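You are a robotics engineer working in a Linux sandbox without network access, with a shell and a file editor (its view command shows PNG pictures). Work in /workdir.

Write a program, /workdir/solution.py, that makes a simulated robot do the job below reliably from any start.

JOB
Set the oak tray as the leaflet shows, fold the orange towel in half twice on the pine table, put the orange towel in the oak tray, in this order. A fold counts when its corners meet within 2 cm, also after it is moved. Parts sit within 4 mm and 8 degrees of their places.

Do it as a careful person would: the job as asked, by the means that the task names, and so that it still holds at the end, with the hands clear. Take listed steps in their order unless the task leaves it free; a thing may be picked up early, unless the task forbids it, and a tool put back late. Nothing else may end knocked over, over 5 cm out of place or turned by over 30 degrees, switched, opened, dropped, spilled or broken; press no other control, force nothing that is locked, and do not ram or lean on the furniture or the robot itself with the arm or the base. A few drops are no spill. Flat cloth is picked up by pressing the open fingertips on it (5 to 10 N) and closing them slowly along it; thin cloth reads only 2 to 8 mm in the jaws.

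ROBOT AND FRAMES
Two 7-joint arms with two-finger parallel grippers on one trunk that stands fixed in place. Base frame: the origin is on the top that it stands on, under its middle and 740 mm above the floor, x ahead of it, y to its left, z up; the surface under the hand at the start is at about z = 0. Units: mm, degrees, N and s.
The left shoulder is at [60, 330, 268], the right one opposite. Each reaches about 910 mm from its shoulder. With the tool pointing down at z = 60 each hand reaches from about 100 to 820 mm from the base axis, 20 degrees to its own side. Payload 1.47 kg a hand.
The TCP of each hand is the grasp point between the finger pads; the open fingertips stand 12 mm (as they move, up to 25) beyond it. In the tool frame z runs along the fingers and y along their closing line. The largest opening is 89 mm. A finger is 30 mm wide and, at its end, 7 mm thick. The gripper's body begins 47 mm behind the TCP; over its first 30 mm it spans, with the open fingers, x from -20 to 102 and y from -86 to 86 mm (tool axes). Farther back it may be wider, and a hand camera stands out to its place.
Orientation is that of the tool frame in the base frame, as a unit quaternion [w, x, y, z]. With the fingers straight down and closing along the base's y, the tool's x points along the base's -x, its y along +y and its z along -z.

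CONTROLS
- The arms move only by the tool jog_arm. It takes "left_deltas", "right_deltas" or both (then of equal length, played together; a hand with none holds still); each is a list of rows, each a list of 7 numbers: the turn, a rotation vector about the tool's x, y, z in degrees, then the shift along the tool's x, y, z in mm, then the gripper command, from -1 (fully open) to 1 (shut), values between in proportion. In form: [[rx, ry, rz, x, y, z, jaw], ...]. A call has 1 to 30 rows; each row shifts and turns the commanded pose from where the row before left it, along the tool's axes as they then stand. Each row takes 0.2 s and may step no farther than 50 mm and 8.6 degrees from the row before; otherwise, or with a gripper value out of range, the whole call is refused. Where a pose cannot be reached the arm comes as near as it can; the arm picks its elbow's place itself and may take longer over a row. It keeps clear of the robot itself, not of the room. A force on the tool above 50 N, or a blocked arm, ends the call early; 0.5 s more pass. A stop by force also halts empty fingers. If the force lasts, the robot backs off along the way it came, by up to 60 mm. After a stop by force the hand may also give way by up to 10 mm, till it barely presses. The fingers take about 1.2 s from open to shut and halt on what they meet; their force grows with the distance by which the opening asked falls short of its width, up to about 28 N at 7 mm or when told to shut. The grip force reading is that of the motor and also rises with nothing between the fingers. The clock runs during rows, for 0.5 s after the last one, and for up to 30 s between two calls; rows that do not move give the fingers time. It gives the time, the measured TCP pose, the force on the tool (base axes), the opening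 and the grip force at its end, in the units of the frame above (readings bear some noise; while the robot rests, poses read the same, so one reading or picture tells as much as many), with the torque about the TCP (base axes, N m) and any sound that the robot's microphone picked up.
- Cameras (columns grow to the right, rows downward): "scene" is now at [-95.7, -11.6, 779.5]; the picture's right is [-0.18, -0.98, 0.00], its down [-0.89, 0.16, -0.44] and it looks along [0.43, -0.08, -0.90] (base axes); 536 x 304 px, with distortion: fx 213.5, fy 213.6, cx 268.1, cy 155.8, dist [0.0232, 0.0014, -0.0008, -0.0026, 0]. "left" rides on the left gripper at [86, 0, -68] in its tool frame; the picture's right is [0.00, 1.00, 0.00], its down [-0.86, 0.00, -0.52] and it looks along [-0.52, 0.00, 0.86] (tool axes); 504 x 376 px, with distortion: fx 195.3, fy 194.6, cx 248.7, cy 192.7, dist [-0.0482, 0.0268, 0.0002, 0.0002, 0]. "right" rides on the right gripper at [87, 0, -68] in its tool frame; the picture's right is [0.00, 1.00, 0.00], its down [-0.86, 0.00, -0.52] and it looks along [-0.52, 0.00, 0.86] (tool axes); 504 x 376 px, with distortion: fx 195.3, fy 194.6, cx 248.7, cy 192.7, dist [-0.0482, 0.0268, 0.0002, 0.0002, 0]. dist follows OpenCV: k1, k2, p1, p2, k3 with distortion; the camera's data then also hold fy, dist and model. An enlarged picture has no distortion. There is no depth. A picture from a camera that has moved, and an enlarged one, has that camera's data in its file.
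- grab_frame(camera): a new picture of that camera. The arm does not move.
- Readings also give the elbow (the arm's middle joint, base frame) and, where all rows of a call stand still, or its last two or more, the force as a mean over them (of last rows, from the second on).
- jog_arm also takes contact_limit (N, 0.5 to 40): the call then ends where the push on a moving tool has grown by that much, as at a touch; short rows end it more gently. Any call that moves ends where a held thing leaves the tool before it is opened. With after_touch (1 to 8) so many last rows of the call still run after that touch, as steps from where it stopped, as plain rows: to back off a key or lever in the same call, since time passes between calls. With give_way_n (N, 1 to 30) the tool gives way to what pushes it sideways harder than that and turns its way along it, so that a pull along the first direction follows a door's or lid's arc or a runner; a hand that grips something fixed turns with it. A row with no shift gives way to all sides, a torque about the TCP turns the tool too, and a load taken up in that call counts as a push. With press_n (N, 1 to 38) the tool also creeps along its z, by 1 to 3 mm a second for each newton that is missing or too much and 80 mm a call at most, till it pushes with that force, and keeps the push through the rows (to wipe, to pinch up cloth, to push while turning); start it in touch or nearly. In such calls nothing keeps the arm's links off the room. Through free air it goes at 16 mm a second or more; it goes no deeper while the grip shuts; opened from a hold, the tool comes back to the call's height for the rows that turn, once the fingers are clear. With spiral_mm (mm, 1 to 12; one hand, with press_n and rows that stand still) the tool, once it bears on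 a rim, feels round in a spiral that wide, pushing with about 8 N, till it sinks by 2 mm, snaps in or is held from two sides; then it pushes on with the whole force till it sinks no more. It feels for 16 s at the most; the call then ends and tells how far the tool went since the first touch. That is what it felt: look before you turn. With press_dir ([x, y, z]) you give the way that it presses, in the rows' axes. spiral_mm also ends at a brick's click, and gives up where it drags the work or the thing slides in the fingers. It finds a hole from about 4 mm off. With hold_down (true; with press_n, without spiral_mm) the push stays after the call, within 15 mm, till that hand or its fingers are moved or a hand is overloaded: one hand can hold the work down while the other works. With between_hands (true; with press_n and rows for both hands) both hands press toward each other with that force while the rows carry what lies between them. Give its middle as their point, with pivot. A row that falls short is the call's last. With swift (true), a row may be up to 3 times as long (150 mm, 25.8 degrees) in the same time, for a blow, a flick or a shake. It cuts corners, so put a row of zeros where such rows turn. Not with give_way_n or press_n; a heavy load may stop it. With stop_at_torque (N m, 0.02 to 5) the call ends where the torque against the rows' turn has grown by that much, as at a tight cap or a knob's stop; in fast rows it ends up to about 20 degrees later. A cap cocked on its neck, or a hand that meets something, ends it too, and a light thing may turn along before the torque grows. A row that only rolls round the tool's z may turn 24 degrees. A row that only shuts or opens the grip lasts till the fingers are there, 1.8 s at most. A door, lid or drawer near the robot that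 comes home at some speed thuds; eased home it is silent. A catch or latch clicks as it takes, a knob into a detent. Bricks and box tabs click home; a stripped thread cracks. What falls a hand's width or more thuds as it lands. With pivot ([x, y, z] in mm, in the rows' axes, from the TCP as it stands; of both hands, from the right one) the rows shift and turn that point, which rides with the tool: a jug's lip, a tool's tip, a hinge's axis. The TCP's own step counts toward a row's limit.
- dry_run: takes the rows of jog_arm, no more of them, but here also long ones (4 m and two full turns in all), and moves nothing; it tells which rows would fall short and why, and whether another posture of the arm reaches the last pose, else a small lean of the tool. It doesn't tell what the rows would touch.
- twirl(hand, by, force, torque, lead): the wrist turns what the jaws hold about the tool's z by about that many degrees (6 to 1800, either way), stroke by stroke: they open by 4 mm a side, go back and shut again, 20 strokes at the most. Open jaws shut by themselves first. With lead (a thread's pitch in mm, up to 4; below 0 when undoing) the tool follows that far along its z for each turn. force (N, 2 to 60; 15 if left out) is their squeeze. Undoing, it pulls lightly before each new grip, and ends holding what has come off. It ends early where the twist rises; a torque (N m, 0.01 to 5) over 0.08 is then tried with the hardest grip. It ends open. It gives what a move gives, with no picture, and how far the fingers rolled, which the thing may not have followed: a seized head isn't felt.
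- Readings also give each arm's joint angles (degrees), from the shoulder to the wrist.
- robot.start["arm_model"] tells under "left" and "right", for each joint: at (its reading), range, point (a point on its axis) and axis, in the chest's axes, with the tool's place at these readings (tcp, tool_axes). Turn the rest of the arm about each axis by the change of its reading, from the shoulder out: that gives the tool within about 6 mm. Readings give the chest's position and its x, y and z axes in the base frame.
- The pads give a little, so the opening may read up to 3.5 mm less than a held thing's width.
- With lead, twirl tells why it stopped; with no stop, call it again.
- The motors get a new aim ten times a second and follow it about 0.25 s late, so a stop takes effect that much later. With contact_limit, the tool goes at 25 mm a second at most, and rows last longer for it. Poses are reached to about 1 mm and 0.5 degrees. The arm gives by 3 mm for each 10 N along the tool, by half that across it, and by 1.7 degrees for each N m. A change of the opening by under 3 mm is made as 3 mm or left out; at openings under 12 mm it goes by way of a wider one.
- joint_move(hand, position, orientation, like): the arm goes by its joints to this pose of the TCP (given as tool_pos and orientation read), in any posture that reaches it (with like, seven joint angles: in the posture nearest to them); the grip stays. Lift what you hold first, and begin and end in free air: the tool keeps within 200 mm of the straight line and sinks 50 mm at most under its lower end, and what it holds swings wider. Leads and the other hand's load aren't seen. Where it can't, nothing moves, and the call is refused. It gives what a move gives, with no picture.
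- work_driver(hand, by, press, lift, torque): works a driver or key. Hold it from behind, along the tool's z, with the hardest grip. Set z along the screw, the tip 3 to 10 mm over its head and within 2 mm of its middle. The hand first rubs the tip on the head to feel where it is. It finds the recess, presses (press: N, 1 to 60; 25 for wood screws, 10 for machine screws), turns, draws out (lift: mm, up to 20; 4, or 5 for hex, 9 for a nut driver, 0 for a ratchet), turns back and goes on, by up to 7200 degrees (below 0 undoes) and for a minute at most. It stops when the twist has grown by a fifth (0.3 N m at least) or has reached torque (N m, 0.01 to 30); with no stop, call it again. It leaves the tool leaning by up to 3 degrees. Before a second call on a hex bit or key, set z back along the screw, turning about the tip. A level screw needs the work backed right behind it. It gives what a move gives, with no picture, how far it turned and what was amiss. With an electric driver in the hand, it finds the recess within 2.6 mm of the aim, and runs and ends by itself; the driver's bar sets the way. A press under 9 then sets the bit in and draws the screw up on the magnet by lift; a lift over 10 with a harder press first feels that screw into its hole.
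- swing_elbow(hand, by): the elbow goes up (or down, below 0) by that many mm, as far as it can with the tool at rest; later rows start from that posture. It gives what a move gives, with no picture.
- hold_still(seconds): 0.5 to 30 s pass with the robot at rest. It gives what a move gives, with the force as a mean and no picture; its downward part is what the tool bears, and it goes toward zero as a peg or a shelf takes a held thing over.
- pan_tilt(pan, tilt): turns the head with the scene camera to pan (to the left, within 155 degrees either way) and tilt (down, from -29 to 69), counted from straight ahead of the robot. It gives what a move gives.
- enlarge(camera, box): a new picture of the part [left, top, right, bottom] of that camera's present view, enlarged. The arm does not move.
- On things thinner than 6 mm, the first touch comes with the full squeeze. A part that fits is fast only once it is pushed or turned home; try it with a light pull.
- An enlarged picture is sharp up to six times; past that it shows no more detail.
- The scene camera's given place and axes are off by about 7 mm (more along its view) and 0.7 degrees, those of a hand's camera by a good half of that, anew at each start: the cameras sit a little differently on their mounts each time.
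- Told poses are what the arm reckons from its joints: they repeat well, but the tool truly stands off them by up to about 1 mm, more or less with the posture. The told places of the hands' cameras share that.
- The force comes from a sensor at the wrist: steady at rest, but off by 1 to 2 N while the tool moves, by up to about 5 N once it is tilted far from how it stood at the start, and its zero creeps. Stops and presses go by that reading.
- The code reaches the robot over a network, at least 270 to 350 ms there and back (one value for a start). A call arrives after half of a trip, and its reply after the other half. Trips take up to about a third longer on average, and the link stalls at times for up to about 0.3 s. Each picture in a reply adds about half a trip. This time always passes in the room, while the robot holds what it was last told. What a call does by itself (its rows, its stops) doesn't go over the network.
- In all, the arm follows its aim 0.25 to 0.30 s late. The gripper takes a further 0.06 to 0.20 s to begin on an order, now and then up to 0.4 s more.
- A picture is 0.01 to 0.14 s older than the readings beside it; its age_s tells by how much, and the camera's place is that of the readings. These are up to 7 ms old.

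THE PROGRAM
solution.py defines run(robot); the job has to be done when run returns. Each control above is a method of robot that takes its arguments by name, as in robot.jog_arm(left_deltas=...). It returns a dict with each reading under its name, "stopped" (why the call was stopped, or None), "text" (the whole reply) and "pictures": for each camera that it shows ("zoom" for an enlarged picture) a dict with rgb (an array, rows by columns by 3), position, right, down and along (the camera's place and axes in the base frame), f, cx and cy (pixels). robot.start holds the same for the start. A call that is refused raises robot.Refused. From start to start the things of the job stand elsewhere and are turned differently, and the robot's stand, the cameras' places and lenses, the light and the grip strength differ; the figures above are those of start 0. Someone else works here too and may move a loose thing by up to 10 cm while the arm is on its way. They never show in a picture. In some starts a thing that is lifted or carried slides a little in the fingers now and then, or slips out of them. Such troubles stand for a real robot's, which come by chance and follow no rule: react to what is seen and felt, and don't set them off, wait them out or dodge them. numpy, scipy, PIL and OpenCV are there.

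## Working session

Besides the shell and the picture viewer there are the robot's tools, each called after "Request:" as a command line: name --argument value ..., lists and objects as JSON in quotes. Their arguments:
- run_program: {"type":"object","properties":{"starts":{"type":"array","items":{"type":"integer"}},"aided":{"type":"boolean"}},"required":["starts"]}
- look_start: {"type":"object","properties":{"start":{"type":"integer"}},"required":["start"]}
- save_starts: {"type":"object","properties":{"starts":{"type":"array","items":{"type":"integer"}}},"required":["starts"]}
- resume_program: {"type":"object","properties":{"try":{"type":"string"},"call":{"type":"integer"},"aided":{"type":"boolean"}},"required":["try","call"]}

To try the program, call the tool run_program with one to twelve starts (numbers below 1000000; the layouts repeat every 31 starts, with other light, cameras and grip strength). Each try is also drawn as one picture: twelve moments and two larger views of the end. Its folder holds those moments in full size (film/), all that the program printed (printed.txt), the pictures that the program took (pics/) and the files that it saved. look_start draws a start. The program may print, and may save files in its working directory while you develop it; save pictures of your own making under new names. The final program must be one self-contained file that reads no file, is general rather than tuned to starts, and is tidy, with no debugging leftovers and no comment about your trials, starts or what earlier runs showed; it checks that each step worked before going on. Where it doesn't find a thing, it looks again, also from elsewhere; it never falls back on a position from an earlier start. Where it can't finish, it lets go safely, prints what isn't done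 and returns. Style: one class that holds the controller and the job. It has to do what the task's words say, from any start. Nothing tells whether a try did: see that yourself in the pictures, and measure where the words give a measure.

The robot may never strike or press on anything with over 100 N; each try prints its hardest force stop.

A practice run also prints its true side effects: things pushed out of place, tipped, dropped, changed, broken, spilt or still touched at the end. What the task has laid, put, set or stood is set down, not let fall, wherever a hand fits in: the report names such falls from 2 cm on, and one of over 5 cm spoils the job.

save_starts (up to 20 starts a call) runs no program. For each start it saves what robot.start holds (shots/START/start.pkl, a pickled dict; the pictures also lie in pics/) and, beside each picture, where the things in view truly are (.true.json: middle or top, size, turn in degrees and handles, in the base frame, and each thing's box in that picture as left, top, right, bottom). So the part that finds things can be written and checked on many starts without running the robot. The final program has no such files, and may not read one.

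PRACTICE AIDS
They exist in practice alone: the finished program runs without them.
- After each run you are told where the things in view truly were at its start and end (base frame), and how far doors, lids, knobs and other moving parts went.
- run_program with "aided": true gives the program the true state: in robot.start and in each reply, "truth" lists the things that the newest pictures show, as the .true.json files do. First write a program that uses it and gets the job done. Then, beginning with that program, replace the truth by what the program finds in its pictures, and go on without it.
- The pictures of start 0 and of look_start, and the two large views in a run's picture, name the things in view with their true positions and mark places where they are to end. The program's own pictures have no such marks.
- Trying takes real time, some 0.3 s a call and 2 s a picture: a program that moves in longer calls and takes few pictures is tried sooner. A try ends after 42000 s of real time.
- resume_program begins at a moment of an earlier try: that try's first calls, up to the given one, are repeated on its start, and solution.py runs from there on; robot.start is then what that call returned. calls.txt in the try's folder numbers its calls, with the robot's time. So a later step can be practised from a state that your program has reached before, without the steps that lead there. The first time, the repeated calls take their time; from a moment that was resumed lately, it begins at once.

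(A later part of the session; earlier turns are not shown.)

```bash
cd /workdir && cat src/4_control.py
```

```text
# ---------------------------------------------------------------- controller and job

class Job:
    """Moves the robot, keeps what it has seen of the things, and does the job step by step."""

    GRIP_HEIGHT = {"yellow": 4, "pink": 4, "teal": 4, "crock": 6, "cork": 6.5, "dish": 9, "soap": 7}
    EASY_REACH = 615
    HOLDER = {"cork": "crock", "soap": "dish"}
    SEAT_HEIGHT = {"cork": 25.5, "soap": 13}
    RELEASE = 52, -68, 0  # where the folded towel is let go, from the bay's middle
    SURVEY = {"left": [(450, 300, 300, -135, 0, 0), (540, 320, 240, -90, 30, -20), (470, 260, 250, -45, 0, 0),
                       (480, 200, 210, -10, 28, -90), (500, 330, 230, 10, 22, 150), (480, 420, 280, -60, 20, 30),
                       (450, 500, 300, -90, 0, 0)],
              "right": [(450, -260, 300, 135, 0, 0), (580, -250, 240, 90, 30, 0), (520, -240, 230, 45, 0, 0),
                        (430, -270, 230, 0, 22, 180), (450, -110, 230, 0, 0, 0), (430, 80, 220, -15, 25, 110),
                        (520, -20, 230, -60, 0, 0)]}
    # x from the table's far edge, share of the strip's length and y from its right end, z, and the tool's angles
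    PAGE_TURN = [(0, 1, -45, 75, 16, -35, 0), (-45, 1, -110, 101, 16, -15, -30), (-40, 0.5, 0, 101, 21, 5, -10),
                 (-22, 0.25, 20, 95, 23, 10, 10), (-13, 0, 90, 104, 25, 10, 10), (-9, 0, 66, 97, 28, 10, 10),
                 (-7, 0, 51, 69, 30, 10, 10), (-5, 0, 37, 35, 30, 6, 10), (-10, 0, 17, 65, 30, 2, 10),
                 (-41, 0, 35, 120, 30, 0, 10)]

    def __init__(self, robot):
        self.robot, self.last = robot, robot.start
        self.arms = {hand: Arm(hand, robot.start["arm_model"][hand]) for hand in SIDE}
        self.opening = {hand: FULL_OPEN for hand in SIDE}
        self.mount = {hand: np.zeros(6) for hand in SIDE}
        self.lens = {hand: View(robot.start["pictures"][hand], np.zeros(6)) for hand in SIDE}
        for hand, lens in self.lens.items():
            lens.pose = compose(inverse(self.pose(hand)), lens.told)
        self.where, self.match, self.set, self.held = {}, {}, [], None
        self.used_spots = {name: [] for name in PARTS}
        self.cloth, self.laundry, self.edge, self.missed = np.zeros((0, 3)), None, None, []
        self.lifts_left, self.refolds = 40, 0
        self.inside_out = self.in_tray = self.folded = self.stowed = False

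    # ------------------------------------------------------------ moving

    def call(self, control, **arguments):
        try:
            reply = getattr(self.robot, control)(**arguments)
        except self.robot.Refused as refusal:
            raise Setback(f"{control} was refused: {refusal}") from refusal
        if "left_tool_pos" in reply:
            self.last = reply
        if self.held:
            name, hand, hold = self.held
            self.where[name] = compose(self.pose(hand), inverse(hold))
            if "left the tool" in reply["text"] or self.width(hand) < 12:
                self.held = None
        return reply

    def pose(self, hand):
        w, *vector = self.last[hand + "_orientation"]
        return np.array(self.last[hand + "_tool_pos"], float), Rotation.from_quat([*vector, w]).as_matrix()

    def width(self, hand):
        return self.last[hand + "_width"]

    def joints(self, hand):
        return np.array([self.last[hand + "_joint angles"]], float)

    def here(self, hand):
        return coordinates(hand, self.pose(hand), self.joints(hand)[0, 6])

    def jaw(self, hand):
        return float(1 - 2 * min(self.opening[hand] / FULL_OPEN, 1))

    def transit(self, hand, legs, end, sway):
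        """The room of the arm and the hand while the joints turn from posture to posture, for many such ways."""
        arm, start = self.arms[hand], self.pose(hand)
        corners = np.r_[np.concatenate(hand_pieces(self.width(hand))), [[102, 0, -47]]]
        floor = min(placed(start, corners)[:, 2].min(), placed(end, corners)[:, 2].min(), 120) - 25
        margins = []
        for i in range(1, 2 * len(legs) - 2):
            between = (legs[i // 2] + legs[(i + 1) // 2]) / 2
            tcp, tool = arm.forward(between)[:2]
            margins += [arm.room(between) + 4, tcp[:, 2] + (tool[:, 2] @ corners.T).min(1) - floor,
                        sway + 10 - norm(tcp - start[0] - i / (2 * len(legs) - 2) * (end[0] - start[0])),
                        tcp[:, 2] - min(start[0][2], end[0][2]) + 45]
        return np.min(margins, 0)

    def plan(self, hand, path, sway=150):
        """The room that the arm has along a path, and the postures to go through first if the present one won't do.

        The posture may change on the way to the path's start, or beforehand with the tool at rest.
        """
        arm, now, start = self.arms[hand], self.joints(hand), self.pose(hand)
        best = arm.rehearse(now, tracks({hand: self.here(hand)}, {hand: path}, 50, 12)[hand][1:]).min(), []
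        for end, *rest in (path, [start, *path]):
            postures = arm.postures(end) if best[0] < 10 else []
            if len(postures):
                legs, change = np.linspace(now, postures, 5), abs(postures - now).max(1)
                if end is start:
                    legs = np.array([arm.reach(leg, start, 6)[0] for leg in legs])
                room = arm.rehearse(postures, tracks({hand: coordinates(hand, end)}, {hand: rest}, 50, 12)[hand]).min(0)
                room = np.minimum(room, self.transit(hand, legs, end, sway))
                i = np.argmax(np.minimum(room, 16) - change / 40)
                size = change[i] / 40 if end is start else abs(postures[i, 0] - now[0, 0]) / 80
                if room[i] > best[0] + 2:
                    best = room[i], legs[[4] if size < 1 else [2, 4] if size < 2 else [1, 2, 3, 4], i]
        return best

    def ready(self, hand, path, sway=150, least=-6):
        """Goes to the start of a path, in a posture from which the arm can follow all of it."""
        room, legs = self.plan(hand, path, sway)
        if room < least:
            raise Setback(f"the {hand} arm has no room for that")
        with contextlib.suppress(Setback):
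            for leg in legs:
                (tcp,), (tool,) = self.arms[hand].forward(leg[None])[:2]
                *vector, w = Rotation.from_matrix(tool).as_quat().tolist()
                self.call("joint_move", hand=hand, position=tcp.tolist(), orientation=[w, *vector], like=leg.tolist())
        self.move(hand, path[0])

    def follow(self, paths, step=45, **options):
        """Moves the hands through their waypoints. With a contact limit, tells whether something was touched."""
        rows = {}
        for hand, poses in tracks({hand: self.here(hand) for hand in paths}, paths, step, 8).items():
            arm, now = self.arms[hand], self.joints(hand)
            if arm.rehearse(now, poses)[0, 0] < min(-12, arm.room(now)[0] - 5):
                raise Setback(f"the {hand} arm would run out of room")
            steps = [compose(inverse(a), b) for a, b in zip(poses, poses[1:])]
            rows[hand + "_deltas"] = [np.r_[rotvec(turn), shift, self.jaw(hand)].tolist() for shift, turn in steps]
        for first in range(0, len(steps), 30):
            reply = self.call("jog_arm", **{key: value[first:first + 30] for key, value in rows.items()}, **options)
            if reply["stopped"] and "contact_limit" in options and "left the tool" not in reply["stopped"]:
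                return True
            if reply["stopped"] or "out of reach" in reply["text"]:
                raise Setback(reply["stopped"] or "a pose is out of reach")
        return False

    def move(self, hand, *path, **options):
        return self.follow({hand: path}, **options)

    def grip(self, hands, width):
        """Opens or shuts the jaws. A grip that stalls before it squeezes is eased and shut again."""
        self.opening.update({hand: width for hand in hands})
        self.call("jog_arm", **{hand + "_deltas": [[0] * 6 + [self.jaw(hand)]] for hand in hands})
        for hand in list(hands) * 2:
            if width == 0 and self.last[hand + "_gripper_force"] < 13:
                eased = 1 - 2 * min((self.width(hand) + 6) / FULL_OPEN, 1)
                self.call("jog_arm", **{hand + "_deltas": [[0] * 6 + [eased], [0] * 6 + [1]]})

    def grip_on_the_way(self, hand, width, shift):
        """Takes the jaws to an opening while the hand makes a short move."""
        before, self.opening[hand] = self.jaw(hand), width
        step = (np.array(shift) / 5 @ self.pose(hand)[1]).tolist()
        jaws = np.linspace(before, self.jaw(hand), 6)[1:].tolist()
        self.call("jog_arm", **{hand + "_deltas": [[0, 0, 0, *step, jaw] for jaw in jaws]})

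    def press(self, hand, force, **options):
        self.call("jog_arm", **{hand + "_deltas": [[0] * 6 + [self.jaw(hand)]] * 7}, press_n=force, **options)

    def rise(self, hand, height):
        position, axes = self.pose(hand)
        if position[2] < height - 5:
            self.move(hand, (at(position, height), axes), step=30)

    def park(self, hand):
        home = np.array([440.0, -470 * SIDE[hand], 290]), attitude(70 * SIDE[hand])
        if norm(self.pose(hand)[0] - home[0]) > 50:
            self.rise(hand, 170)
            if self.plan(hand, [home])[0] < 4:
                self.rise(hand, 260)
            self.ready(hand, [home], sway=200, least=-12)

    def clearance(self, points, ignore=(), table=True):
        """How near points come to the table, the cloths and the other things."""
        gaps = [points[:, 2].min() + 3] * table
        for name, pose in self.where.items():
            x, y, z = within(pose, points).T
            if name == "leaflet":
                gaps.append(np.maximum(0.877 * (x - 94) + 0.48 * z, abs(y) - 210).min())
            elif name == "tray":
                outside = np.max([abs(x) - 135, abs(y) - 140, z + 3 - np.where(x > 53, WELL_TOP, TRAY_RIM)], 0)
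                in_bay = np.min([88 - abs(x - BAY_MIDDLE[0]), 131 - abs(y), z + 3 - TRAY_FLOOR], 0)
                gaps.append(np.maximum(outside, in_bay).min() + 99 * (name in ignore))
            elif name not in ignore:
                gaps.append(SHAPES[name].distance(pose, points).min())
        if len(self.cloth) and "towel" not in ignore:
            gaps.append(np.maximum(KDTree(self.cloth[:, :2]).query(points[:, :2])[0], points[:, 2] - 80).min() + 2)
        return min(gaps)

    # ------------------------------------------------------------ looking

    def view_of(self, hand, picture):
        pieces = [placed(self.pose(hand), piece) for piece in hand_pieces(self.width(hand))]
        return View(picture, self.mount[hand], pieces)

    def look(self, hand):
        return self.view_of(hand, self.call("grab_frame", camera=hand)["pictures"][hand])

    def close_up(self, hand, point, radius):
        lens = self.lens[hand]
        corners = within(self.pose(hand), point) + box((-radius, radius), (-radius, radius), [0]) @ lens.pose[1].T
        pixels = np.int32(np.clip(lens.project(corners), 0, np.array(lens.clear.shape[::-1]) - 1))
        if np.ptp(pixels, axis=0).min() < 40:
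            return self.look(hand)
        reply = self.call("enlarge", camera=hand, box=np.r_[pixels.min(0), pixels.max(0)].tolist())
        return self.view_of(hand, reply["pictures"]["zoom"])

    def survey_path(self, hand):
        return [(np.array(stop[:3], float), attitude(*stop[3:])) for stop in self.SURVEY[hand]]

    def avoid_leaflet(self, pose):
        sheet = [(94 - z * 145 / 265, y, z) for z, count in ((265, 22), (200, 8), (130, 8), (60, 8))
                 for y in np.linspace(-210, 210, count)]
        for arm in self.arms.values():
            arm.leaflet = placed(pose, sheet)

    def survey(self):
        """Looks the table over with both hands, calibrates their cameras and finds everything.

        The leaflet stands close to the upper arms, so it is looked for before more than the wrists move.
        """
        views = {hand: [self.look(hand)] for hand in SIDE}
        self.follow({hand: [(self.pose(hand)[0], attitude(-25 * side))] for hand, side in SIDE.items()})
        score, pose = search("leaflet", [self.look(hand) for hand in SIDE], self.open_table("leaflet"))
        if score > 0.2:
            self.avoid_leaflet(pose)
        for hand in SIDE:
            self.ready(hand, self.survey_path(hand), sway=200, least=-30)
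        for stops in zip(*map(self.survey_path, SIDE)):
            self.follow({hand: [stop] for hand, stop in zip(SIDE, stops)})
            for hand in SIDE:
                views[hand].append(self.look(hand))
        for hand in SIDE:
            self.mount[hand] = calibrate(views[hand])
            for view in views[hand]:
                view.remount(self.mount[hand])
        near = views["right"][2:] + views["left"][3:5]
        self.laundry = cv2.dilate(expanse(SHAPES["yellow"].colour, near), None, iterations=3) > 0
        for name in ("leaflet", "tray", "board", *PARTS):
            score, self.where[name] = search(name, near, self.open_table(name))
            if score < 0.22 and name not in PARTS:
                self.find_again(name, [])
        self.avoid_leaflet(self.where["leaflet"])
        self.edge = far_edge(views["left"] + views["right"])
        self.cloth = Outline(views["left"][1:4], 12, self.bare_table()).inside
        self.level_camera()

    def open_table(self, name):
        if name == "leaflet":
            return GRID[..., 0] < 240
        x, y, _ = np.moveaxis(within(self.where["leaflet"], GRID), -1, 0)
        in_reach = np.min([norm(GRID - at(shoulder, 0)) for shoulder in SHOULDER.values()], 0) < 690
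        return ((x > 105) | (abs(y) > 220)) & (abs(GRID[..., 0] - 450) < 270) & in_reach & ~self.laundry

    def bare_table(self):
        """The spots of an outline that are on the table, but not on the tray or the board, whose wood is reddish."""
        gaps = [SHAPES[name].distance(self.where[name], Outline.SPOTS + 4 * UP) for name in ("tray", "board")]
        return (np.min(gaps, 0) > 5) & (Outline.SPOTS[..., 0] < self.edge - 1)

    def find_again(self, name, tried):
        """Looks the whole table over for a thing that is not at the spots tried."""
        self.park("left")
        self.rise("right", 200)
        views = []
        for stop in self.survey_path("right")[1:]:
            self.ready("right", [stop])
            views.append(self.look("right"))
        untried = np.all([norm(GRID - at(point, 0)) > 35 for point in tried], 0)
        self.where[name] = search(name, views, self.open_table(name) & untried)[1]

    def focus(self, name):
        """The point to look at: a part's middle, or the tray's next empty well."""
        if name in PARTS:
            return np.minimum(self.where[name][0], [np.inf, np.inf, 55])
        empty = [(80, 0.8 * well[1], WELL_TOP) for part, well in WELLS.items() if part not in self.set]
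        return placed(self.where[name], (empty + [(50, 0, WELL_TOP)])[0])

    def view_on(self, hand, name):
        """A close view of a thing, less what the parts in the hand or in the tray cover."""
        radius = 75 if name in PARTS else 300 if self.held or "dish" in self.set else 150
        view = self.close_up(hand, self.focus(name), radius)
        for part in self.set * (name == "tray") + list(self.held[:1] if self.held else ()):
            view.hide(placed(self.where[part], SHAPES[part].points))
        return view

    def still_there(self, hand, name):
        view, before = self.view_on(hand, name), self.where[name]
        if name in PARTS:
            score, pose = refine(SHAPES[name], [view], before, [3, 3, 0], [0, 0, 4])
        else:
            score, pose = locate(name, [view], before, self.open_table(name))
        across = np.cross(pose[0] - before[0], unit(before[0] - view.pose[0]))
        return score > 0.45 * self.match[name] and norm(across) < (4 if name in PARTS else 6)

    def keep_track(self, views, but):
        """Follows loose parts that someone has moved, so that the hands keep clear of them."""
        for name in set(BRIGHT_PARTS) - {but, *self.set, self.held and self.held[0]}:
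            points = placed(self.where[name], 0.7 * SHAPES[name].points)[None]
            in_sight = [view for view in views if sample(view.clear, view.project(points)).all()]
            if in_sight and colour_vote(SHAPES[name].colour, in_sight, points).mean() < 0.1:
                score, pose = search(name, views, self.open_table(name) & (norm(GRID - at(points[0, 0], 0)) < 125))
                if score > 0.25:
                    self.where[name] = pose

    def inspect(self, name):
        """Measures a thing from opposite sides, and searches for it if it has gone."""
        tried, height = [], 210 if name == "tray" and "dish" in self.set else 150
        for attempt in range(6):
            middle, paths = self.focus(name), {}
            for hand in ("right", "left")[:1 + (name in PARTS)]:
                out = bearing(middle - SHOULDER[hand]) / 2 + 25 * (attempt % 2)
                headings = sorted((out - 75, out + 75), key=lambda heading: abs(heading - self.here(hand)[3]))
                reach = at(middle - SHOULDER[hand], 0)
                over = at(middle, height) - np.clip(norm(reach) - 640, 0, 35) * unit(reach)
                paths[hand] = [(over + 15 * toward(heading), attitude(heading)) for heading in headings]
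            hand = self.held[1] if self.held else max(paths, key=lambda hand: min(self.plan(hand, paths[hand])[0], 4))
            self.park(other(hand))
            self.rise(hand, 150)
            self.ready(hand, paths[hand])
            views, wide = [self.view_on(hand, name)], [self.look(hand)]
            self.move(hand, paths[hand][1])
            views.append(self.view_on(hand, name))
            self.keep_track(wide + [self.look(hand)], name)
            score, pose = locate(name, views, self.where[name], self.open_table(name))
            if name in PARTS and score < 0.45 and norm(self.seat(name)[0] - middle) < 70:
                score, pose = max((score, pose), settle(name, views, self.seat(name), 4), key=lambda match: match[0])
            if score > 0.32 - 0.01 * attempt:
                self.where[name], self.match[name] = pose, score
                if norm(self.focus(name) - middle) < 30:
                    return views
            elif attempt % 2:
                tried.append(middle)
                self.find_again(name, tried)
        raise Setback(f"the {name} is not to be seen")
```

```bash
cd /workdir && cat src/5_tray.py
```

```text
    # ------------------------------------------------------------ setting the tray

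    def seat(self, name):
        """The pose in which a part is to end."""
        if name in self.HOLDER:
            holder = self.where[self.HOLDER[name]]
            return holder[0] + self.SEAT_HEIGHT[name] * UP, rot(UP * bearing(holder[1][:, 0]))
        height = TRAY_FLOOR + SHAPES[name].rest_height(np.eye(3))
        return compose(self.where["tray"], (at(WELLS[name], height), np.eye(3)))

    def seated(self, name):
        off, turn = compose(inverse(self.seat(name)), self.where[name])
        aligned = SHAPES[name].round or abs(wrap(bearing(turn[:, 0]), 180)) < 6
        centred = norm(off[:2]) < (3 if name == "soap" else 5)
        down = abs(off[2]) < (4 if name in ("crock", "cork", "dish") else 10)
        return centred and aligned and down and angle_between(turn[:, 2], UP) < 7

    def holds(self, name, pitches, rolls=(0,)):
        """Ways to take a part: the tool's pose in the part's frame, and the part's width between the fingers."""
        shape, axes = SHAPES[name], self.where[name][1]
        level = bearing(axes[2]) if shape.round else 0
        for yaw, pitch, roll in itertools.product(range(0, 360, 15 if shape.round else 90), pitches, rolls):
            tool = attitude(level + yaw) @ rot(LEFT * pitch) @ rot(UP * roll)
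            width, height = np.ptp(shape.points @ tool[:, 1]), 0 if roll else self.GRIP_HEIGHT[name]
            if width < 80 and abs(axes[2] @ tool[:, 1]) < (0.45 if axes[2, 2] > 0.7 else 0.2):
                yield (height * UP - (tip_length(width) - 6) * tool[:, 2], tool), width

    def route(self, grasp, target):
        """Over a part, down to it, up over everything, across and down."""
        return [(at(grasp[0] - 50 * grasp[1][:, 2], 160), grasp[1]), (grasp[0] - 50 * grasp[1][:, 2], grasp[1]), grasp,
                (at(grasp[0], 150), grasp[1]), (at(target[0], 150), target[1]), target]

    def choose(self, name, hands, holds, goals):
        """The hand, hold, width and goal with the most room for the fingers and the arm; None if there is no room."""
        options = []
        for hold, width in holds:
            grasp = compose(self.where[name], hold)
            gap = min(self.clearance(placed(grasp, hand_cloud(w)), [name]) for w in (width, width + 16))
            options.append((min(gap, 10) - abs(wrap(split(grasp[1])[0] - 20)) / 90, gap, hold, width, grasp))
        trials = []
        for merit, gap, hold, width, grasp in sorted(options, key=lambda option: -option[0])[:8]:
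            ranked, cloud = [], hand_cloud(width + 12)
            for goal in goals:
                target = compose(goal, hold)
                end_gap = self.clearance(placed(target, cloud), [name, self.HOLDER.get(name)])
                turn = norm(rotvec(target[1] @ grasp[1].T))
                ranked.append((merit + min(end_gap, 10) - turn / 120, min(gap, end_gap), hold, width, grasp, goal))
            trials += sorted(ranked, key=lambda trial: -trial[0])[:8]
        best = None
        for _, gap, hold, width, grasp, goal in sorted(trials, key=lambda trial: -trial[0]):
            for hand in hands:
                if best is None or min(3 * gap, 8) > best[0]:
                    room = min(self.plan(hand, self.route(grasp, compose(goal, hold)))[0], 3 * gap, 8)
                    if best is None or room > best[0]:
                        best = room, hand, hold, width, goal
        return best[1:] if best and best[0] >= -6 else None

    def fetch(self, name, hand, hold, width, goal):
        """Takes a part and brings it over its goal, no higher than the things in its way call for."""
        route = self.route(compose(self.where[name], hold), compose(goal, hold))
        self.park(other(hand))
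        self.opening[hand] = width + 16
        self.ready(hand, route)
        for stage, care in zip(route[1:3], ({}, {"contact_limit": 5})):
            if not self.still_there(hand, name):
                raise Setback(f"the {name} has moved")
            if self.move(hand, stage, **care):
                raise Setback(f"the fingers met something on the way to the {name}")
        self.grip([hand], 0)
        if abs(self.width(hand) + 0.5 - width) > 5:
            raise Setback(f"the jaws did not get the {name}")
        self.held = name, hand, hold
        cloud = np.r_[hand_cloud(width), within(hold, SHAPES[name].points)]
        for height in range(int(max(route[2][0][2], route[5][0][2])) + 30, 200, 10):
            way = [(at(position, height), axes) for position, axes in route[3:5]]
            poses = tracks({hand: coordinates(hand, way[0])}, {hand: way[1:]}, 15, 8)[hand]
            if self.clearance(np.concatenate([placed(pose, cloud) for pose in poses]), [name]) > 30:
                break
        self.move(hand, *way, step=30)

    def let_go(self, hand, extra=12):
        self.held = None
        self.grip([hand], self.width(hand) + extra)
        self.rise(hand, 160)
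        self.opening[hand] = FULL_OPEN

    def free_spots(self, name):
        """Spots on the table that the right hand can reach and that the part has not had yet, the clearest first."""
        spots = [p for p in box(range(420, 640, 20), range(-200, 240, 20), [5])
                 if norm((p - SHOULDER["right"])[:2]) < self.EASY_REACH - 10
                 and all(norm((p - used)[:2]) > 35 for used in self.used_spots[name][-3:])]
        spots.sort(key=lambda p: norm(p - [440, np.clip(self.where[name][0][1], 0, 160), 0]))
        return sorted(spots, key=lambda p: -min(self.clearance(p + ring(0, 25), [name], table=False), 20))

    def set_down(self, point):
        """Lowers the held part onto the table, turned as it is."""
        name, hand, hold = self.held
        axes = self.where[name][1]
        target = compose((at(point, SHAPES[name].rest_height(axes)), axes), hold)
        if norm((self.pose(hand)[0] - target[0])[:2]) > 20:
            self.rise(hand, 150)
            self.ready(hand, [(at(target[0], 150), target[1]), target])
        self.move(hand, raised(target, 25), step=30)
        self.move(hand, raised(target, -6), contact_limit=3, step=3)
        self.used_spots[name].append(point)
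        self.let_go(hand, 20)

    def stand_up(self, name):
        """Stands a part upright on a free spot of the table, where the right hand can take it.

        A part that lies where no hand has room to tip it is only moved there, its top toward the left hand.
        """
        axes, spots = levelled(self.where[name][1]), self.free_spots(name)[:12:2]
        if axes[2, 2] > 0.7:
            ways = [(turned(45), self.holds(name, pitches)) for pitches in ([0], [-18, 18], [-35, 35])]
        else:
            handy = [rot(UP * (way - bearing(axes[:, 2]))) @ axes for way in (25, 40, 55)]
            ways = [(turned(45), self.holds(name, [-65, -45, -35, 35, 45, 65])),
                    (handy, self.holds(name, [-110, -90, -70, 70, 90, 110])),
                    (handy, self.holds(name, [90], [-90, 90]))]
        for stances, holds in ways:
            goals = [(at(free, SHAPES[name].rest_height(stance)), stance) for free in spots for stance in stances]
            if choice := self.choose(name, ("right", "left"), holds, goals):
                self.fetch(name, *choice)
                return self.set_down(choice[-1][0])
        raise Setback(f"there is no room to take the {name}")

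    def insert(self, name):
        """Takes an upright part and lowers it into its place, trying spots round about while it lands on a rim."""
        goals = [compose(self.seat(name), (np.zeros(3), axes)) for axes in turned(30 if SHAPES[name].round else 180)]
        choice = self.choose(name, ["right"], self.holds(name, [0]), goals)
        if not choice:
            return self.stand_up(name)
        hand, hold, width, goal = choice
        over_seat = compose(inverse(self.seat(name)), compose(goal, hold))
        self.fetch(name, hand, hold, width, goal)
        if not self.still_there(hand, self.HOLDER.get(name, "tray")):
            self.inspect_tray()
        target = compose(self.seat(name), over_seat)
        self.move(hand, (at(target[0], self.pose(hand)[0][2]), target[1]), raised(target, 32), step=25)
        for radius, angle in [(0, 0), *itertools.product((3, 6), range(0, 360, 60))]:
            aim = target[0] + radius * toward(angle + 10 * radius), target[1]
            if radius:
                lifted = raised(self.pose(hand), 15)
                self.move(hand, lifted, (at(aim[0], lifted[0][2]), aim[1]), step=8)
            self.move(hand, raised(aim, -3), contact_limit=3, step=2.5)
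            if self.pose(hand)[0][2] - target[0][2] > 4:
                self.press(hand, 8)
            if name in self.HOLDER or self.pose(hand)[0][2] - target[0][2] < 9.5:
                self.let_go(hand)
                self.where[name] = compose(aim, inverse(hold))
                return
        raise Setback(f"the {name} does not go in")

    def press_cork(self, hand):
        """Pushes the cork home with the shut fingertips, no harder than it takes."""
        position = self.where["cork"][0]
        home = spot(position, attitude(20), self.seat("crock")[0][2] + self.SEAT_HEIGHT["cork"] + 10.5)
        self.opening[hand] = 8
        self.ready(hand, [raised(home, 70), home])
        self.move(hand, raised(home, 16), step=25)
        self.move(hand, raised(home, -3), contact_limit=3, step=2.5)
        for force in (12, 24, 36):
            self.press(hand, force)
            if self.pose(hand)[0][2] < home[0][2] + 1:
                break
        self.rise(hand, 150)
        self.opening[hand] = FULL_OPEN

    def level_camera(self):
        """The tray lies on the table, so the height at which it is seen is an error of the right camera's mount."""
        views = self.inspect("tray")
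        seen = np.array([placed(fit_wells(view, self.where["tray"], WELLS.values(), True), at(WELLS["teal"], 0))
                         for view in views])
        errors = seen - at(seen.mean(0), 0)
        self.mount["right"][:3] -= np.mean([error @ view.told[1] for error, view in zip(errors, views)], 0)

    def inspect_tray(self):
        """Measures the tray, finely by its empty wells. The parts set in it go along if it has been moved."""
        before = self.where["tray"]
        views = self.inspect("tray")
        level = at(self.where["tray"][0], 0), self.where["tray"][1]
        wells = [well for name, well in WELLS.items() if name not in self.set]
        first, second = (fit_wells(view, level, wells, False) if wells else level for view in views)
        self.where["tray"] = (first[0] + second[0]) / 2, rot(rotvec(second[1] @ first[1].T) / 2) @ first[1]
        if norm(self.where["tray"][0] - before[0]) > 8:
            for name in self.set:
                self.where[name] = compose(self.where["tray"], compose(inverse(before), self.where[name]))
        return views

    def check_tray(self):
        """Looks whether all parts show in their places; those that don't are to be set anew."""
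        views = self.inspect_tray()
        for view in views:
            view.clear[:] = 1
        for name in set(self.set) - set(self.HOLDER.values()):
            points = placed(self.where[name], 0.9 * SHAPES[name].points)
            if colour_vote(SHAPES[name].colour, views, points[None]).mean() < 0.1:
                self.inspect(name)
                if not self.seated(name):
                    self.set.remove(name)
        if len(self.set) < len(PARTS):
            raise Setback("the parts have not stayed in their places")

    def make_room(self, name):
        """Starts afresh, measures the loose parts near a part anew, and moves one away that is close beside it."""
        def gap(near):
            return SHAPES[name].distance(self.where[name], placed(self.where[near], SHAPES[near].points)).min()

        for hand in SIDE:
            self.park(hand)
        for near in sorted(set(PARTS) - {name, *self.set}, key=gap)[:3]:
            if gap(near) < 120:
                self.inspect(near)
            if gap(near) < 30:
                return self.stand_up(near)

    def set_part(self, name):
        setbacks = pressed = 0
        for attempt in range(14):
            with self.attempt(self.free_hands):
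                if setbacks >= 2:
                    setbacks = 0
                    self.make_room(name)
                setbacks += 1
                if name in WELLS and attempt == 0:
                    self.inspect_tray()
                self.inspect(name)
                if name in WELLS and attempt and not self.seated(name):
                    self.inspect_tray()
                off, turn = compose(inverse(self.seat(name)), self.where[name])
                in_mouth = name == "cork" and norm(off[:2]) < 5 and turn[2, 2] > 0.97
                if in_mouth and not (pressed and self.seated(name)):
                    pressed += 1
                    self.press_cork("right")
                elif self.seated(name):
                    return self.set.append(name)
                elif turn[2, 2] < 0.7 or norm((self.where[name][0] - SHOULDER["right"])[:2]) > self.EASY_REACH:
                    self.stand_up(name)
                else:
                    self.insert(name)
                setbacks -= 1
        raise Setback(f"the {name} is not in its place")

    def free_hands(self):
        for free in self.free_spots(self.held[0])[:40:5] if self.held else ():
            with contextlib.suppress(Setback):
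                if self.held:
                    self.set_down(free)
        for hand in SIDE:
            if self.opening[hand] < FULL_OPEN:
                self.let_go(hand, 12 * (self.opening[hand] == 0))

    def set_tray(self):
        for name in PARTS:
            if name not in self.set:
                self.set_part(name)
        self.check_tray()
```

```bash
cd /workdir && sed -n 1,240p src/6_towel.py
```

```text
    # ------------------------------------------------------------ handling the towel

    def lane(self):
        """The y from which the table is free for the towel, to the left of the tray."""
        return placed(self.where["tray"], SHAPES["tray"].points)[:, 1].max() + 62

    def look_down(self, hand, middle, z):
        """Two views of a spot, from opposite sides and from as nearly above it as the arm gets."""
        out = bearing(at(middle, 0) - SHOULDER[hand]) / 2
        headings = sorted((out - 80, out + 80), key=lambda heading: abs(heading - self.here(hand)[3]))
        self.rise(hand, 150)
        self.opening[hand] = FULL_OPEN
        for over in np.linspace(at(middle, z), [530, -330 * SIDE[hand], 300], 7):
            path = [(over + 0.1 * z * toward(heading), attitude(heading)) for heading in headings]
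            if self.plan(hand, path)[0] > 2:
                break
        self.ready(hand, path)
        views = [self.look(hand)]
        self.move(hand, path[1])
        return views + [self.look(hand)]

    def see_towel(self):
        """The outline of the towel on the table, seen from above its middle."""
        self.park("right")
        lane = self.lane()
        for middle in ((565, lane + 195, 0), (520, lane + 80, 0), (520, lane + 380, 0)):
            with contextlib.suppress(Setback):
                for _ in range(2):
                    over = np.clip(middle, [430, lane + 60, 0], [620, 450, 0])
                    outline = Outline(self.look_down("left", over, 300), 4, self.bare_table())
                    self.cloth, middle = outline.inside, outline.middle
                    if norm(middle - over) < 110:
                        break
                return outline
        self.in_tray = True
        raise Setback("the towel is not on the table")

    def cramped(self, point, heading, width):
        """Whether fingers that pinch the cloth at this point would come down on something else."""
        cloud = placed(spot(point, attitude(heading), point[2]), hand_cloud(width))
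        return self.clearance(cloud, ["towel", "leaflet"], table=False) < 4

    def pinch(self, spots, width, then):
        """Presses the open fingertips on the cloth at each hand's point and heading, gathers it and lifts a little."""
        if any(self.cramped(point, heading, width) for point, heading in spots.values()):
            raise Setback("there is no room to take the towel there")
        poses = {}
        for hand, (point, heading) in spots.items():
            self.rise(hand, 100)
            self.opening[hand] = width
            leaning = [spot(point, attitude(heading, lean, heading), 0) for lean in (0, 12, -12, 24, -24)]
            paths = [[raised(pose, 90), pose, raised(pose, 90), *then[hand]] for pose in leaning]
            path = max(paths, key=lambda path: min(self.plan(hand, path)[0], 6))
            self.ready(hand, path)
            poses[hand] = path[1]
        self.follow({hand: [raised(pose, spots[hand][0][2] + 5)] for hand, pose in poses.items()}, step=30)
        rows = [[0] * 6 + [jaw] for jaw in [self.jaw(hand)] * 5 + np.linspace(self.jaw(hand), 1, 7).tolist()]
        self.call("jog_arm", **{hand + "_deltas": rows for hand in spots}, press_n=6)
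        self.grip(spots, 0)
        self.follow({hand: [raised(pose, 25)] for hand, pose in poses.items()}, step=15)
        if min(map(self.width, spots)) < 1:
            raise Setback("the jaws did not get the towel")

    def sweep(self, hand, y, heading, stops):
        """A path of the fingertips by x, height and lean; the right hand, which reaches across, leans more."""
        share, lean_to = (1, 33) if hand == "right" else (0.75, 0)
        return [spot([x, y], attitude(heading * SIDE[hand], share * lean, lean_to), z) for x, z, lean in stops]

    def over_edge(self, hand, y, heading, drop, end):
        """The way out over the table's far edge with a hanging cloth, down, and back, which draws it out flat."""
        stops = (-90, drop + 50, 45), (34, drop + 30, 54), (36, 50, 54), (-50, 22, 45)
        return self.sweep(hand, y, heading, [(self.edge + x, z, lean) for x, z, lean in stops] + [(end, 10, 22)])

    def pull_taut(self, pose):
        """Moves the left hand toward a pose till the cloth between the hands is taut. Gives its fingertips' y."""
        self.move("left", pose, contact_limit=3.5)
        return placed(self.pose("left"), 25 * UP)[1]

    def leave(self, hands, width, onward=-12):
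        """Lets go of a cloth and goes on a little along x, the way that it was drawn."""
        self.grip(hands, width)
        paths = {}
        for hand in hands:
            position, axes = self.pose(hand)
            outward = -6 * SIDE[hand] * (len(hands) - 1)
            shifts = [onward, outward, 18], [20 * (position[0] < 500), 0, 130]
            paths[hand] = [(position + shift, axes) for shift in shifts]
        self.follow(paths)

    def put_towel_down(self):
        """Lays down what the hands hold of the towel, so that the held corners stand out, and lets go."""
        holding = [hand for hand in SIDE if self.opening[hand] == 0 and self.width(hand) > 1]
        for hand in SIDE:
            if hand not in holding and self.opening[hand] < FULL_OPEN:
                with contextlib.suppress(Setback):
                    self.leave([hand], max(self.opening[hand], 50))
                    self.opening[hand] = FULL_OPEN
                    self.park(hand)
        if not holding:
            return
        tips = {hand: placed(self.pose(hand), 25 * UP) for hand in holding}
        height = max(300, *(tip[2] for tip in tips.values()))
        lanes = {"right": self.lane() + 70, "left": max(self.lane() + 200, 250)}
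        if len(holding) == 2:
            lanes = {"right": self.lane(), "left": self.lane() + min(norm(tips["left"] - tips["right"]), 420)}
        for end in (450, 500, 550) if any(tip[2] > 60 or tip[0] > self.edge - 70 for tip in tips.values()) else ():
            stops = (620, height, 42), (end + 70, 112, 32), (end, 12, 25)
            paths = {hand: self.sweep(hand, lanes[hand], 70, stops) for hand in holding}
            with contextlib.suppress(Setback):
                for hand, path in paths.items():
                    self.ready(hand, [raised(self.pose(hand), 30), *path], sway=60)
                self.follow(paths, step=30)
                break
        with contextlib.suppress(Setback):
            self.leave(holding, 50)

    # ------------------------------------------------------------ spreading the towel

    def best_tip(self, outline):
        """The corner to lift by: a sharp one toward the near right that lies free and has not been missed before."""
        def drawback(tip):
            point, inward, angle = tip
            misses = sum(norm(point - missed) < 30 for missed in self.missed)
            awkward = point[0] > self.edge - 25 or self.cramped(point, inward, 50)
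            return abs(angle - 70) + 0.5 * point @ toward(30) + 150 * (misses + 2 * awkward)

        return min(outline.tips() or [(outline.middle, 0, 0)], key=drawback)

    def see_tail(self, near):
        """The lowest corner of the hanging towel, if the right hand sees it from the side."""
        views = []
        for aside in (70, -35):
            position = at(near + aside * SIDEWAYS[:, 1] - 150 * SIDEWAYS[:, 2], max(near[2], 150))
            self.move("right", (position, SIDEWAYS))
            views.append(self.look("right"))
            for name in ("tray", "board", "pink"):
                views[-1].hide(placed(self.where[name], SHAPES[name].points))
        return lowest_corner(views)

    def catch_tail(self, top, heading):
        """Brings the hanging towel's lowest corner before the right hand, which takes it. Gives the hands' distance."""
        near = at(top - [15, 50, 0], 150)
        self.opening["right"] = FULL_OPEN
        before = at(near - 150 * SIDEWAYS[:, 2], 190)
        self.ready("right", [(before, SIDEWAYS), (near, SIDEWAYS), self.diagonal(0)["right"][0]])
        for attempt in range(14):
            tail, held = self.see_tail(near), placed(self.pose("left"), 20 * UP)
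            tail = at(held, 260) if tail is None else tail
            if norm((tail - held)[:2]) > 140 or tail[2] < 90:
                continue
            sink = min(tail[2] - 160, top[2] - 370) * (tail[2] > 205)
            side = wrap(bearing(tail - held) + 75)
            turn = np.clip(heading + np.clip(side, -25, 25) - side, -185, 10) - heading
            turn *= abs(turn) > 25 and norm((tail - held)[:2]) > 30 and attempt < 8
            if sink > 10 or turn:
                top, heading = top - sink * UP, heading + turn
                self.move("left", (top, attitude(heading, 35, -20)), step=25)
                self.call("hold_still", seconds=1)
                tail = at(held, -sink) + rot(UP * turn) @ (tail - at(held, 0))
            elif norm(tail - near) < 10 + 2 * attempt:
                catch = tail + 6 * UP - 14 * SIDEWAYS[:, 2]
                self.move("right", (catch - 70 * SIDEWAYS[:, 2], SIDEWAYS), (catch, SIDEWAYS), step=25)
                self.grip(["right"], 0)
                if self.width("right") > 1:
                    return norm(held - tail)
                self.grip(["right"], FULL_OPEN)
                self.move("right", (catch - 100 * SIDEWAYS[:, 2], SIDEWAYS))
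            near = tail
        raise Setback("the jaws did not get the hanging corner")

    def diagonal(self, span):
        """The way to lay the towel down by its diagonal: slantwise, so that the other corners trail behind."""
        stops = (440, 320, 33), (420, 240, 33), (450, 188, 33), (620, 112, 38), (700, 25, 42)
        return {hand: self.sweep(hand, min(self.lane(), 0) + 0.95 * apart, 70, stops[:1])
                + self.sweep(hand, self.lane() + apart, 70, stops[1:])
                for hand, apart in (("left", span), ("right", 0))}

    def take_diagonal(self, outline):
        """Lifts the towel by a corner and catches the opposite one, which hangs lowest. Gives their distance."""
        heading = -105
        top = np.array([535, max(self.lane() + 60, 40), 610]), attitude(heading, 35, -20)
        point, inward, _ = self.best_tip(outline)
        self.missed.append(point)
        self.pinch({"left": (point + 3 * len(self.missed) * toward(inward), inward)}, 46,
                   {"left": [top, *self.diagonal(450)["left"]]})
        self.missed.clear()
        self.move("left", raised(self.pose("left"), 190), top, step=40)
        span = self.catch_tail(top[0], heading)
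        if span < TOWEL[0]:
            raise Setback("the hands do not hold opposite corners")
        return span

    def lay_diagonal(self, span):
        """Lays the towel down, folded along its diagonal. The right hand keeps its corner."""
        paths = self.diagonal(span)
        self.follow({hand: path[:1] for hand, path in paths.items()}, step=35)
        self.ready("right", paths["right"] + self.over_edge("right", self.lane(), 45, 280, 450), sway=50)
        self.ready("left", paths["left"], sway=50)
        self.follow({hand: path[1:] for hand, path in paths.items()}, step=25)
        self.move("left", raised(self.pose("left"), -15))
        self.grip(["left"], 50)
        position, axes = self.pose("left")
        self.move("left", (position + [0, 25, 30], axes), (position + [0, 25, 110], axes))

    def take_long_edge(self, span):
        """The left hand takes the corner that shares a long edge with the right's, and both draw the towel out.

        That opens the towel only if the flap with this corner lies on top of the other one. If not, the towel
        is left as it lies, with its other side outward.
        """
        wanted, held, opposite, released = (np.array([x, self.lane() + share * span, 0])
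                                            for x, share in ((500, 0.67), (700, 0), (520, 0.3), (715, 1)))
        views = self.look_down("left", [530, wanted[1]], 230)
        outline = Outline(views, 4, self.bare_table())
        point, inward, angle = outline.tip_near(wanted, 112)
        wrong_edge = seam(views, outline.tip_near(opposite)[0], outline.tip_near(released)[0])
        if angle > 112 or wrong_edge > seam(views, point, held) + 0.1:
            self.inside_out = not self.inside_out
            self.leave(["right"], 50)
            raise Setback("the towel's next corner does not lie on top")
        self.draw_flat({"left": (point, inward)})

    def draw_flat(self, corners):
        """Takes up the corners, pulls the long edge between the hands taut and draws the towel out flat."""
        def way(hand, apart):
            return self.over_edge(hand, self.lane() + apart, 45, 280, 445)

        self.pinch(corners, 46, {"left": way("left", 390), "right": way("right", 0)})
        self.follow({hand: [raised(self.pose(hand), 70), way(hand, apart)[0]]
                     for hand, apart in (("left", 330), ("right", 0))}, step=35)
        self.ready("right", way("right", 0), sway=60)
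        apart = self.pull_taut(way("left", 425)[0]) - 8 - self.lane()
        if not -65 < apart - TOWEL[0] < 15:
            raise Setback("the hands do not hold the ends of a long edge")
        if self.inside_out:
            self.turn_over(apart)
        else:
            self.follow({"left": way("left", apart), "right": way("right", 0)}, step=25)
            self.leave(SIDE, 45)
```

```bash
cd /workdir && sed -n 241,450p src/6_towel.py; cat src/7_job.py src/9_main.py
```

```text
    def turn_over(self, span):
        """Lays the towel, which hangs by a long edge, down away from the robot: that brings its other side up."""
        stops = (440, 330, 33), (410, 295, 33), (460, 230, 33), (620, 112, 38), (705, 12, 42)
        self.follow({hand: self.sweep(hand, self.lane() + apart, 70, stops)
                     for hand, apart in (("left", span), ("right", 0))}, step=25)
        self.inside_out = False
        self.leave(SIDE, 45, 12)

    def spread(self):
        """Gets the towel to lie open and flat, and gives its outline."""
        smoothed = False
        while self.lifts_left:
            outline = self.see_towel()
            tips = [outline.corner(90, *signs) for signs in ((-1, 1), (1, 1), (1, -1), (-1, -1))]
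            sides = [norm(tips[i][0] - tips[i - 3][0]) - TOWEL[i % 2] for i in range(4)]
            square, share = [62 < tip[2] < 116 for tip in tips], outline.area / np.prod(TOWEL)
            if share > 0.92 and all(square) and -28 < min(sides[0] + 12, *sides[1:]) <= max(sides) < 15:
                return outline
            self.lifts_left -= 1
            smoothed = not smoothed and share > 0.75 and all(square[:2]) and -45 < sides[0] < 5
            with self.attempt(self.put_towel_down):
                if smoothed:
                    self.draw_flat({"right": tips[0][:2], "left": tips[1][:2]})
                else:
                    span = self.take_diagonal(outline)
                    self.lay_diagonal(span)
                    self.take_long_edge(span)
        raise Setback("the towel does not lie flat")

    # ------------------------------------------------------------ folding the towel and putting it in the tray

    def fold_lengthwise(self, outline):
        """Lifts the flat towel by the middles of its short edges, so that it folds, and draws it onto the table.

        Gives the places of its left and right corners, which trail behind and end just over the table's far edge.
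        """
        overhang, trail = {"left": 24, "right": 19}, {"left": 120.5, "right": 119}

        def way(hand, y):
            return self.over_edge(hand, y, 90, 130, self.edge + overhang[hand] - trail[hand])

        middles = {hand: (outline.corner(90, -side, 1)[0] + outline.corner(90, -side, -1)[0]) / 2
                   for hand, side in SIDE.items()}
        along = bearing(middles["left"] - middles["right"])
        ends = {hand: outline.points[norm(outline.points - middles[hand]).argmin()] + 15 * side * toward(along)
                for hand, side in SIDE.items()}
        y = {"right": max(40, self.lane() - 34)}
        y["left"] = y["right"] + norm(ends["left"] - ends["right"]) - 4
        self.pinch({hand: (ends[hand], along + 180 * (hand == "left")) for hand in SIDE}, 50,
                   {hand: way(hand, y[hand]) for hand in SIDE})
        self.follow({hand: [raised(self.pose(hand), 70), way(hand, y[hand])[0]] for hand in SIDE}, step=25)
        y["left"] = self.pull_taut(way("left", y["left"] + 45)[0]) - 5
        self.follow({hand: way(hand, y[hand]) for hand in SIDE}, step=25)
        self.leave(SIDE, 40)
        self.park("right")
        middle = (y["left"] + y["right"]) / 2
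        strip = Outline(self.look_down("left", [self.edge - 120, middle], 300), 8, self.bare_table())
        seen = strip.crossing(0, self.edge - 28)
        widths = [self.edge + overhang[hand] - strip.crossing(1, middle - 140 * side)[0] for hand, side in SIDE.items()]
        off = abs(seen - middle - np.array([-1, 1]) * (TOWEL[0] / 2 + 2)).max()
        if off > 16 or not 120 < min(widths) <= max(widths) < 148:
            raise Setback("the corners of the first fold do not meet")
        middle += 0.6 * (seen.mean() - middle)
        return [np.array([self.edge + overhang[hand], middle - side * 198, 0]) for hand, side in SIDE.items()]

    def corner_way(self, hand, corner, out=0):
        """The way to corners that overhang the table, on which one finger comes under them from the side."""
        side = SIDE[hand]
        axes = outstretched(16, 42 * side)
        origin = np.array([self.edge + 20 + out, corner[1], 0]) - 25 * axes[:, 2]
        cloud = placed((origin + 36 * side * LEFT, axes), hand_cloud(84))
        gap = SHAPES["tray"].distance(self.where["tray"], cloud).min()
        stops = (-70, -30, 138), (0, 0, 63), (0, 25, -6), (0, 44, -6)
        return [(origin + [x + max(0, 2 - gap), side * y, z], axes) for x, y, z in stops]

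    def take_corners(self, hand, corner, layers, then):
        """Takes a stack of overhanging corners by its faces, so that they stay together."""
        self.opening[hand] = 84
        self.ready(hand, self.corner_way(hand, corner) + then, least=-3)
        for out in (0, 4, 8):
            _, over, *under = self.corner_way(hand, corner, out)
            self.move(hand, over)
            if not self.move(hand, *under, contact_limit=6):
                break
        self.grip_on_the_way(hand, 40, [0, -8 * SIDE[hand], 29])
        position, axes = self.pose(hand)
        self.move(hand, (position - 8 * AHEAD, axes), step=6)
        self.grip([hand], 0)
        self.check_hold(hand, layers)

    def check_hold(self, hand, layers):
        if self.width(hand) < 1.85 * layers:
            raise Setback("the jaws do not hold all the corners")

    def fold_across(self, start, goal):
        """Turns the strip's left corners over onto its right ones, like a page.

        They go low at first, so that the whole end tips over, and then in a taut arc, so that it doesn't drag.
        """
        turn = [spot([self.edge + x, goal[1] + share * (start[1] - goal[1]) + y], outstretched(*angles), z)
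                for x, share, y, z, *angles in self.PAGE_TURN]
        self.take_corners("left", start, 2, turn)
        self.move("left", *turn[:-2], step=20)
        self.grip_on_the_way("left", 36, [0, -12, 0])
        self.move("left", *turn[-2:], step=15)

    def see_packet(self, expected):
        """Checks the size of the twice folded towel, and gives the place of its four corners."""
        self.park("right")
        views = self.look_down("left", [self.edge - 120, expected[1] + 115], 220)
        packet = Outline(views, 12, self.bare_table())
        self.cloth, ends = packet.inside, packet.crossing(0, self.edge - 24)
        size = np.ptp(ends), expected[0] - packet.crossing(1, ends[0] + 50)[0]
        if abs(size - np.divide(TOWEL, 2)).max() > 20:
            raise Setback("the corners of the second fold do not meet")
        corner = np.array([expected[0], ends[0] - 2, 0])
        if stagger(min(views, key=lambda view: view.pose[0][1]), corner, 0) > 18.4 + self.refolds / 2:
            self.inside_out, self.refolds = True, self.refolds + 1
            raise Setback("the corners lie too far apart with this side of the towel outward")
        return corner

    def bay_ways(self):
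        """The ways to lay the hanging towel into the tray's bay, toward either end of it, and to back out."""
        tray = self.where["tray"]
        stops = (215, 305), (230, 235), (165, 185), (70, 108), (20, 51), (0, 23)
        for lean, along in itertools.product((28, 20, 12), bearing(tray[1][:, 0]) + np.array([180, 0])):
            end = placed(tray, BAY_MIDDLE) + rot(UP * along) @ self.RELEASE
            way = [spot(end - back * toward(along - 63), carrying(along, lean if z < 120 else 28), z)
                   for back, z in stops]
            if self.clearance(np.concatenate([placed(pose, hand_cloud(30)) for pose in way[-2:]])) > 4:
                position, axes = way[-1]
                out = [(position - back * axes[:, 2] + z * UP, axes) for back, z in ((32, 0), (37, 45))]
                yield way + out + [(at(position, 190), attitude(split(axes)[0]))]

    def lay_in_tray(self, corner):
        """Carries the folded towel by all four corners and lays it in the tray's bay. Gives where it let them go."""
        lift = [spot([self.edge + x, corner[1] + y], carrying(0, lean), z)
                for x, y, z, lean in ((-10, 42, 75, 35), (-70, 75, 185, 25), (-140, 100, 305, 20))]
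        self.park("left")
        self.take_corners("right", corner, 4, lift)
        self.move("right", *lift, step=25)
        self.cloth = np.zeros((0, 3))
        way = max(self.bay_ways(), key=lambda way: min(self.plan("right", way, 60)[0], 4), default=None)
        if way is None:
            raise Setback("there is no room in the tray")
        self.check_hold("right", 4)
        self.in_tray = True
        self.ready("right", way, sway=60, least=-10)
        self.move("right", *way[1:-3], step=20)
        self.grip(["right"], 30)
        self.move("right", *way[-3:], step=15)
        return placed(way[-4], 25 * UP)

    def see_bay(self):
        """The outline of what lies of the towel in and on the tray."""
        self.park("left")
        views = self.look_down("right", placed(self.where["tray"], BAY_MIDDLE), 200)
        return Outline(views, 22, SHAPES["tray"].distance(self.where["tray"], Outline.SPOTS + 4 * UP) < 40, 0.72)

    def out_of_tray(self):
        """Brings the towel back from the tray to the table."""
        tray, self.in_tray = self.where["tray"], False
        off = within(tray, self.see_bay().inside.mean(0)) - BAY_MIDDLE
        middle = placed(tray, BAY_MIDDLE + np.clip(off, [-45, -60, 0], [20, 60, 0]))
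        heading = wrap(bearing(tray[1][:, 0]) - 45, 180) + 45
        path = [spot(middle, attitude(heading), 290), self.sweep("right", self.lane() + 60, 80, [(560, 290, 25)])[0]]
        self.pinch({"right": (at(middle, 21), heading)}, 70, {"right": path})
        self.move("right", *path, step=25)
        self.put_towel_down()

    def check_bay(self):
        """Checks that the towel lies in the bay, no larger than it is with its corners together."""
        outline = self.see_bay()
        pose, half = outline.frame(0)
        off = within(self.where["tray"], pose[0]) - BAY_MIDDLE
        excess = 2 * half - np.divide(TOWEL, 2)
        self.folded = -18 < excess[0] < 12 and -14 < excess[1] < 8 and outline.area > 0.21 * np.prod(TOWEL)
        if not self.folded:
            raise Setback("the fold has not held")
        if abs(off[0]) > 25 or abs(off[1]) > 38:
            raise Setback("the towel does not lie inside the bay")

    def check_corners(self, released):
        """Checks from straight above that the towel's four corners lie together in the bay."""
        axes = rot(UP * (bearing(released - placed(self.where["tray"], BAY_MIDDLE)) - bearing(self.RELEASE)))
        corner = at(released + axes @ [5, -35, 0], 25)
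        self.ready("right", [(at(corner, 140) - 87 * toward(-45), attitude(-45))])
        self.close_up("right", corner, 50)

    def stow_towel(self):
        """Spreads the towel, folds it twice and lays it in the tray."""
        self.folded = False
        if self.in_tray:
            self.out_of_tray()
        if len(self.set) < len(PARTS):
            self.set_tray()
        left, right = self.fold_lengthwise(self.spread())
        self.fold_across(left, right)
        self.check_tray()
        corner, self.folded = self.see_packet(right), True
        released = self.lay_in_tray(corner)
        self.check_bay()
        self.check_corners(released)
        self.stowed = True

    # ------------------------------------------------------------ the whole job

    @contextlib.contextmanager
    def attempt(self, recover):
        """Ends its block at a setback, or at pictures that make no sense, and lets go safely."""
        try:
            yield
        except (Setback, ValueError, IndexError, cv2.error) as setback:
            print(f"Setback: {setback}")
            with contextlib.suppress(Setback):
                recover()

    def persist(self, stage, recover, tries):
        for _ in range(tries):
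            with self.attempt(recover):
                stage()
                return True
        return False

    def work(self):
        """Does the stages in their order, each only if those before it have worked. Gives what is not done."""
        for stage in ((self.survey, self.free_hands, 3), (self.set_tray, self.free_hands, 3),
                      (self.stow_towel, self.put_towel_down, 12), (self.set_tray, self.free_hands, 2)):
            if not self.persist(*stage):
                break
        for hand in SIDE:
            with contextlib.suppress(Setback):
                self.park(hand)
        steps = {**{f"setting the {name}": name in self.set for name in PARTS},
                 "folding the towel": self.folded, "putting the towel in the tray": self.stowed}
        return [step for step, done in steps.items() if not done]


def run(robot):
    undone = Job(robot).work()
    print("Not done: " + ", ".join(undone) if undone else "The job is done.")
```

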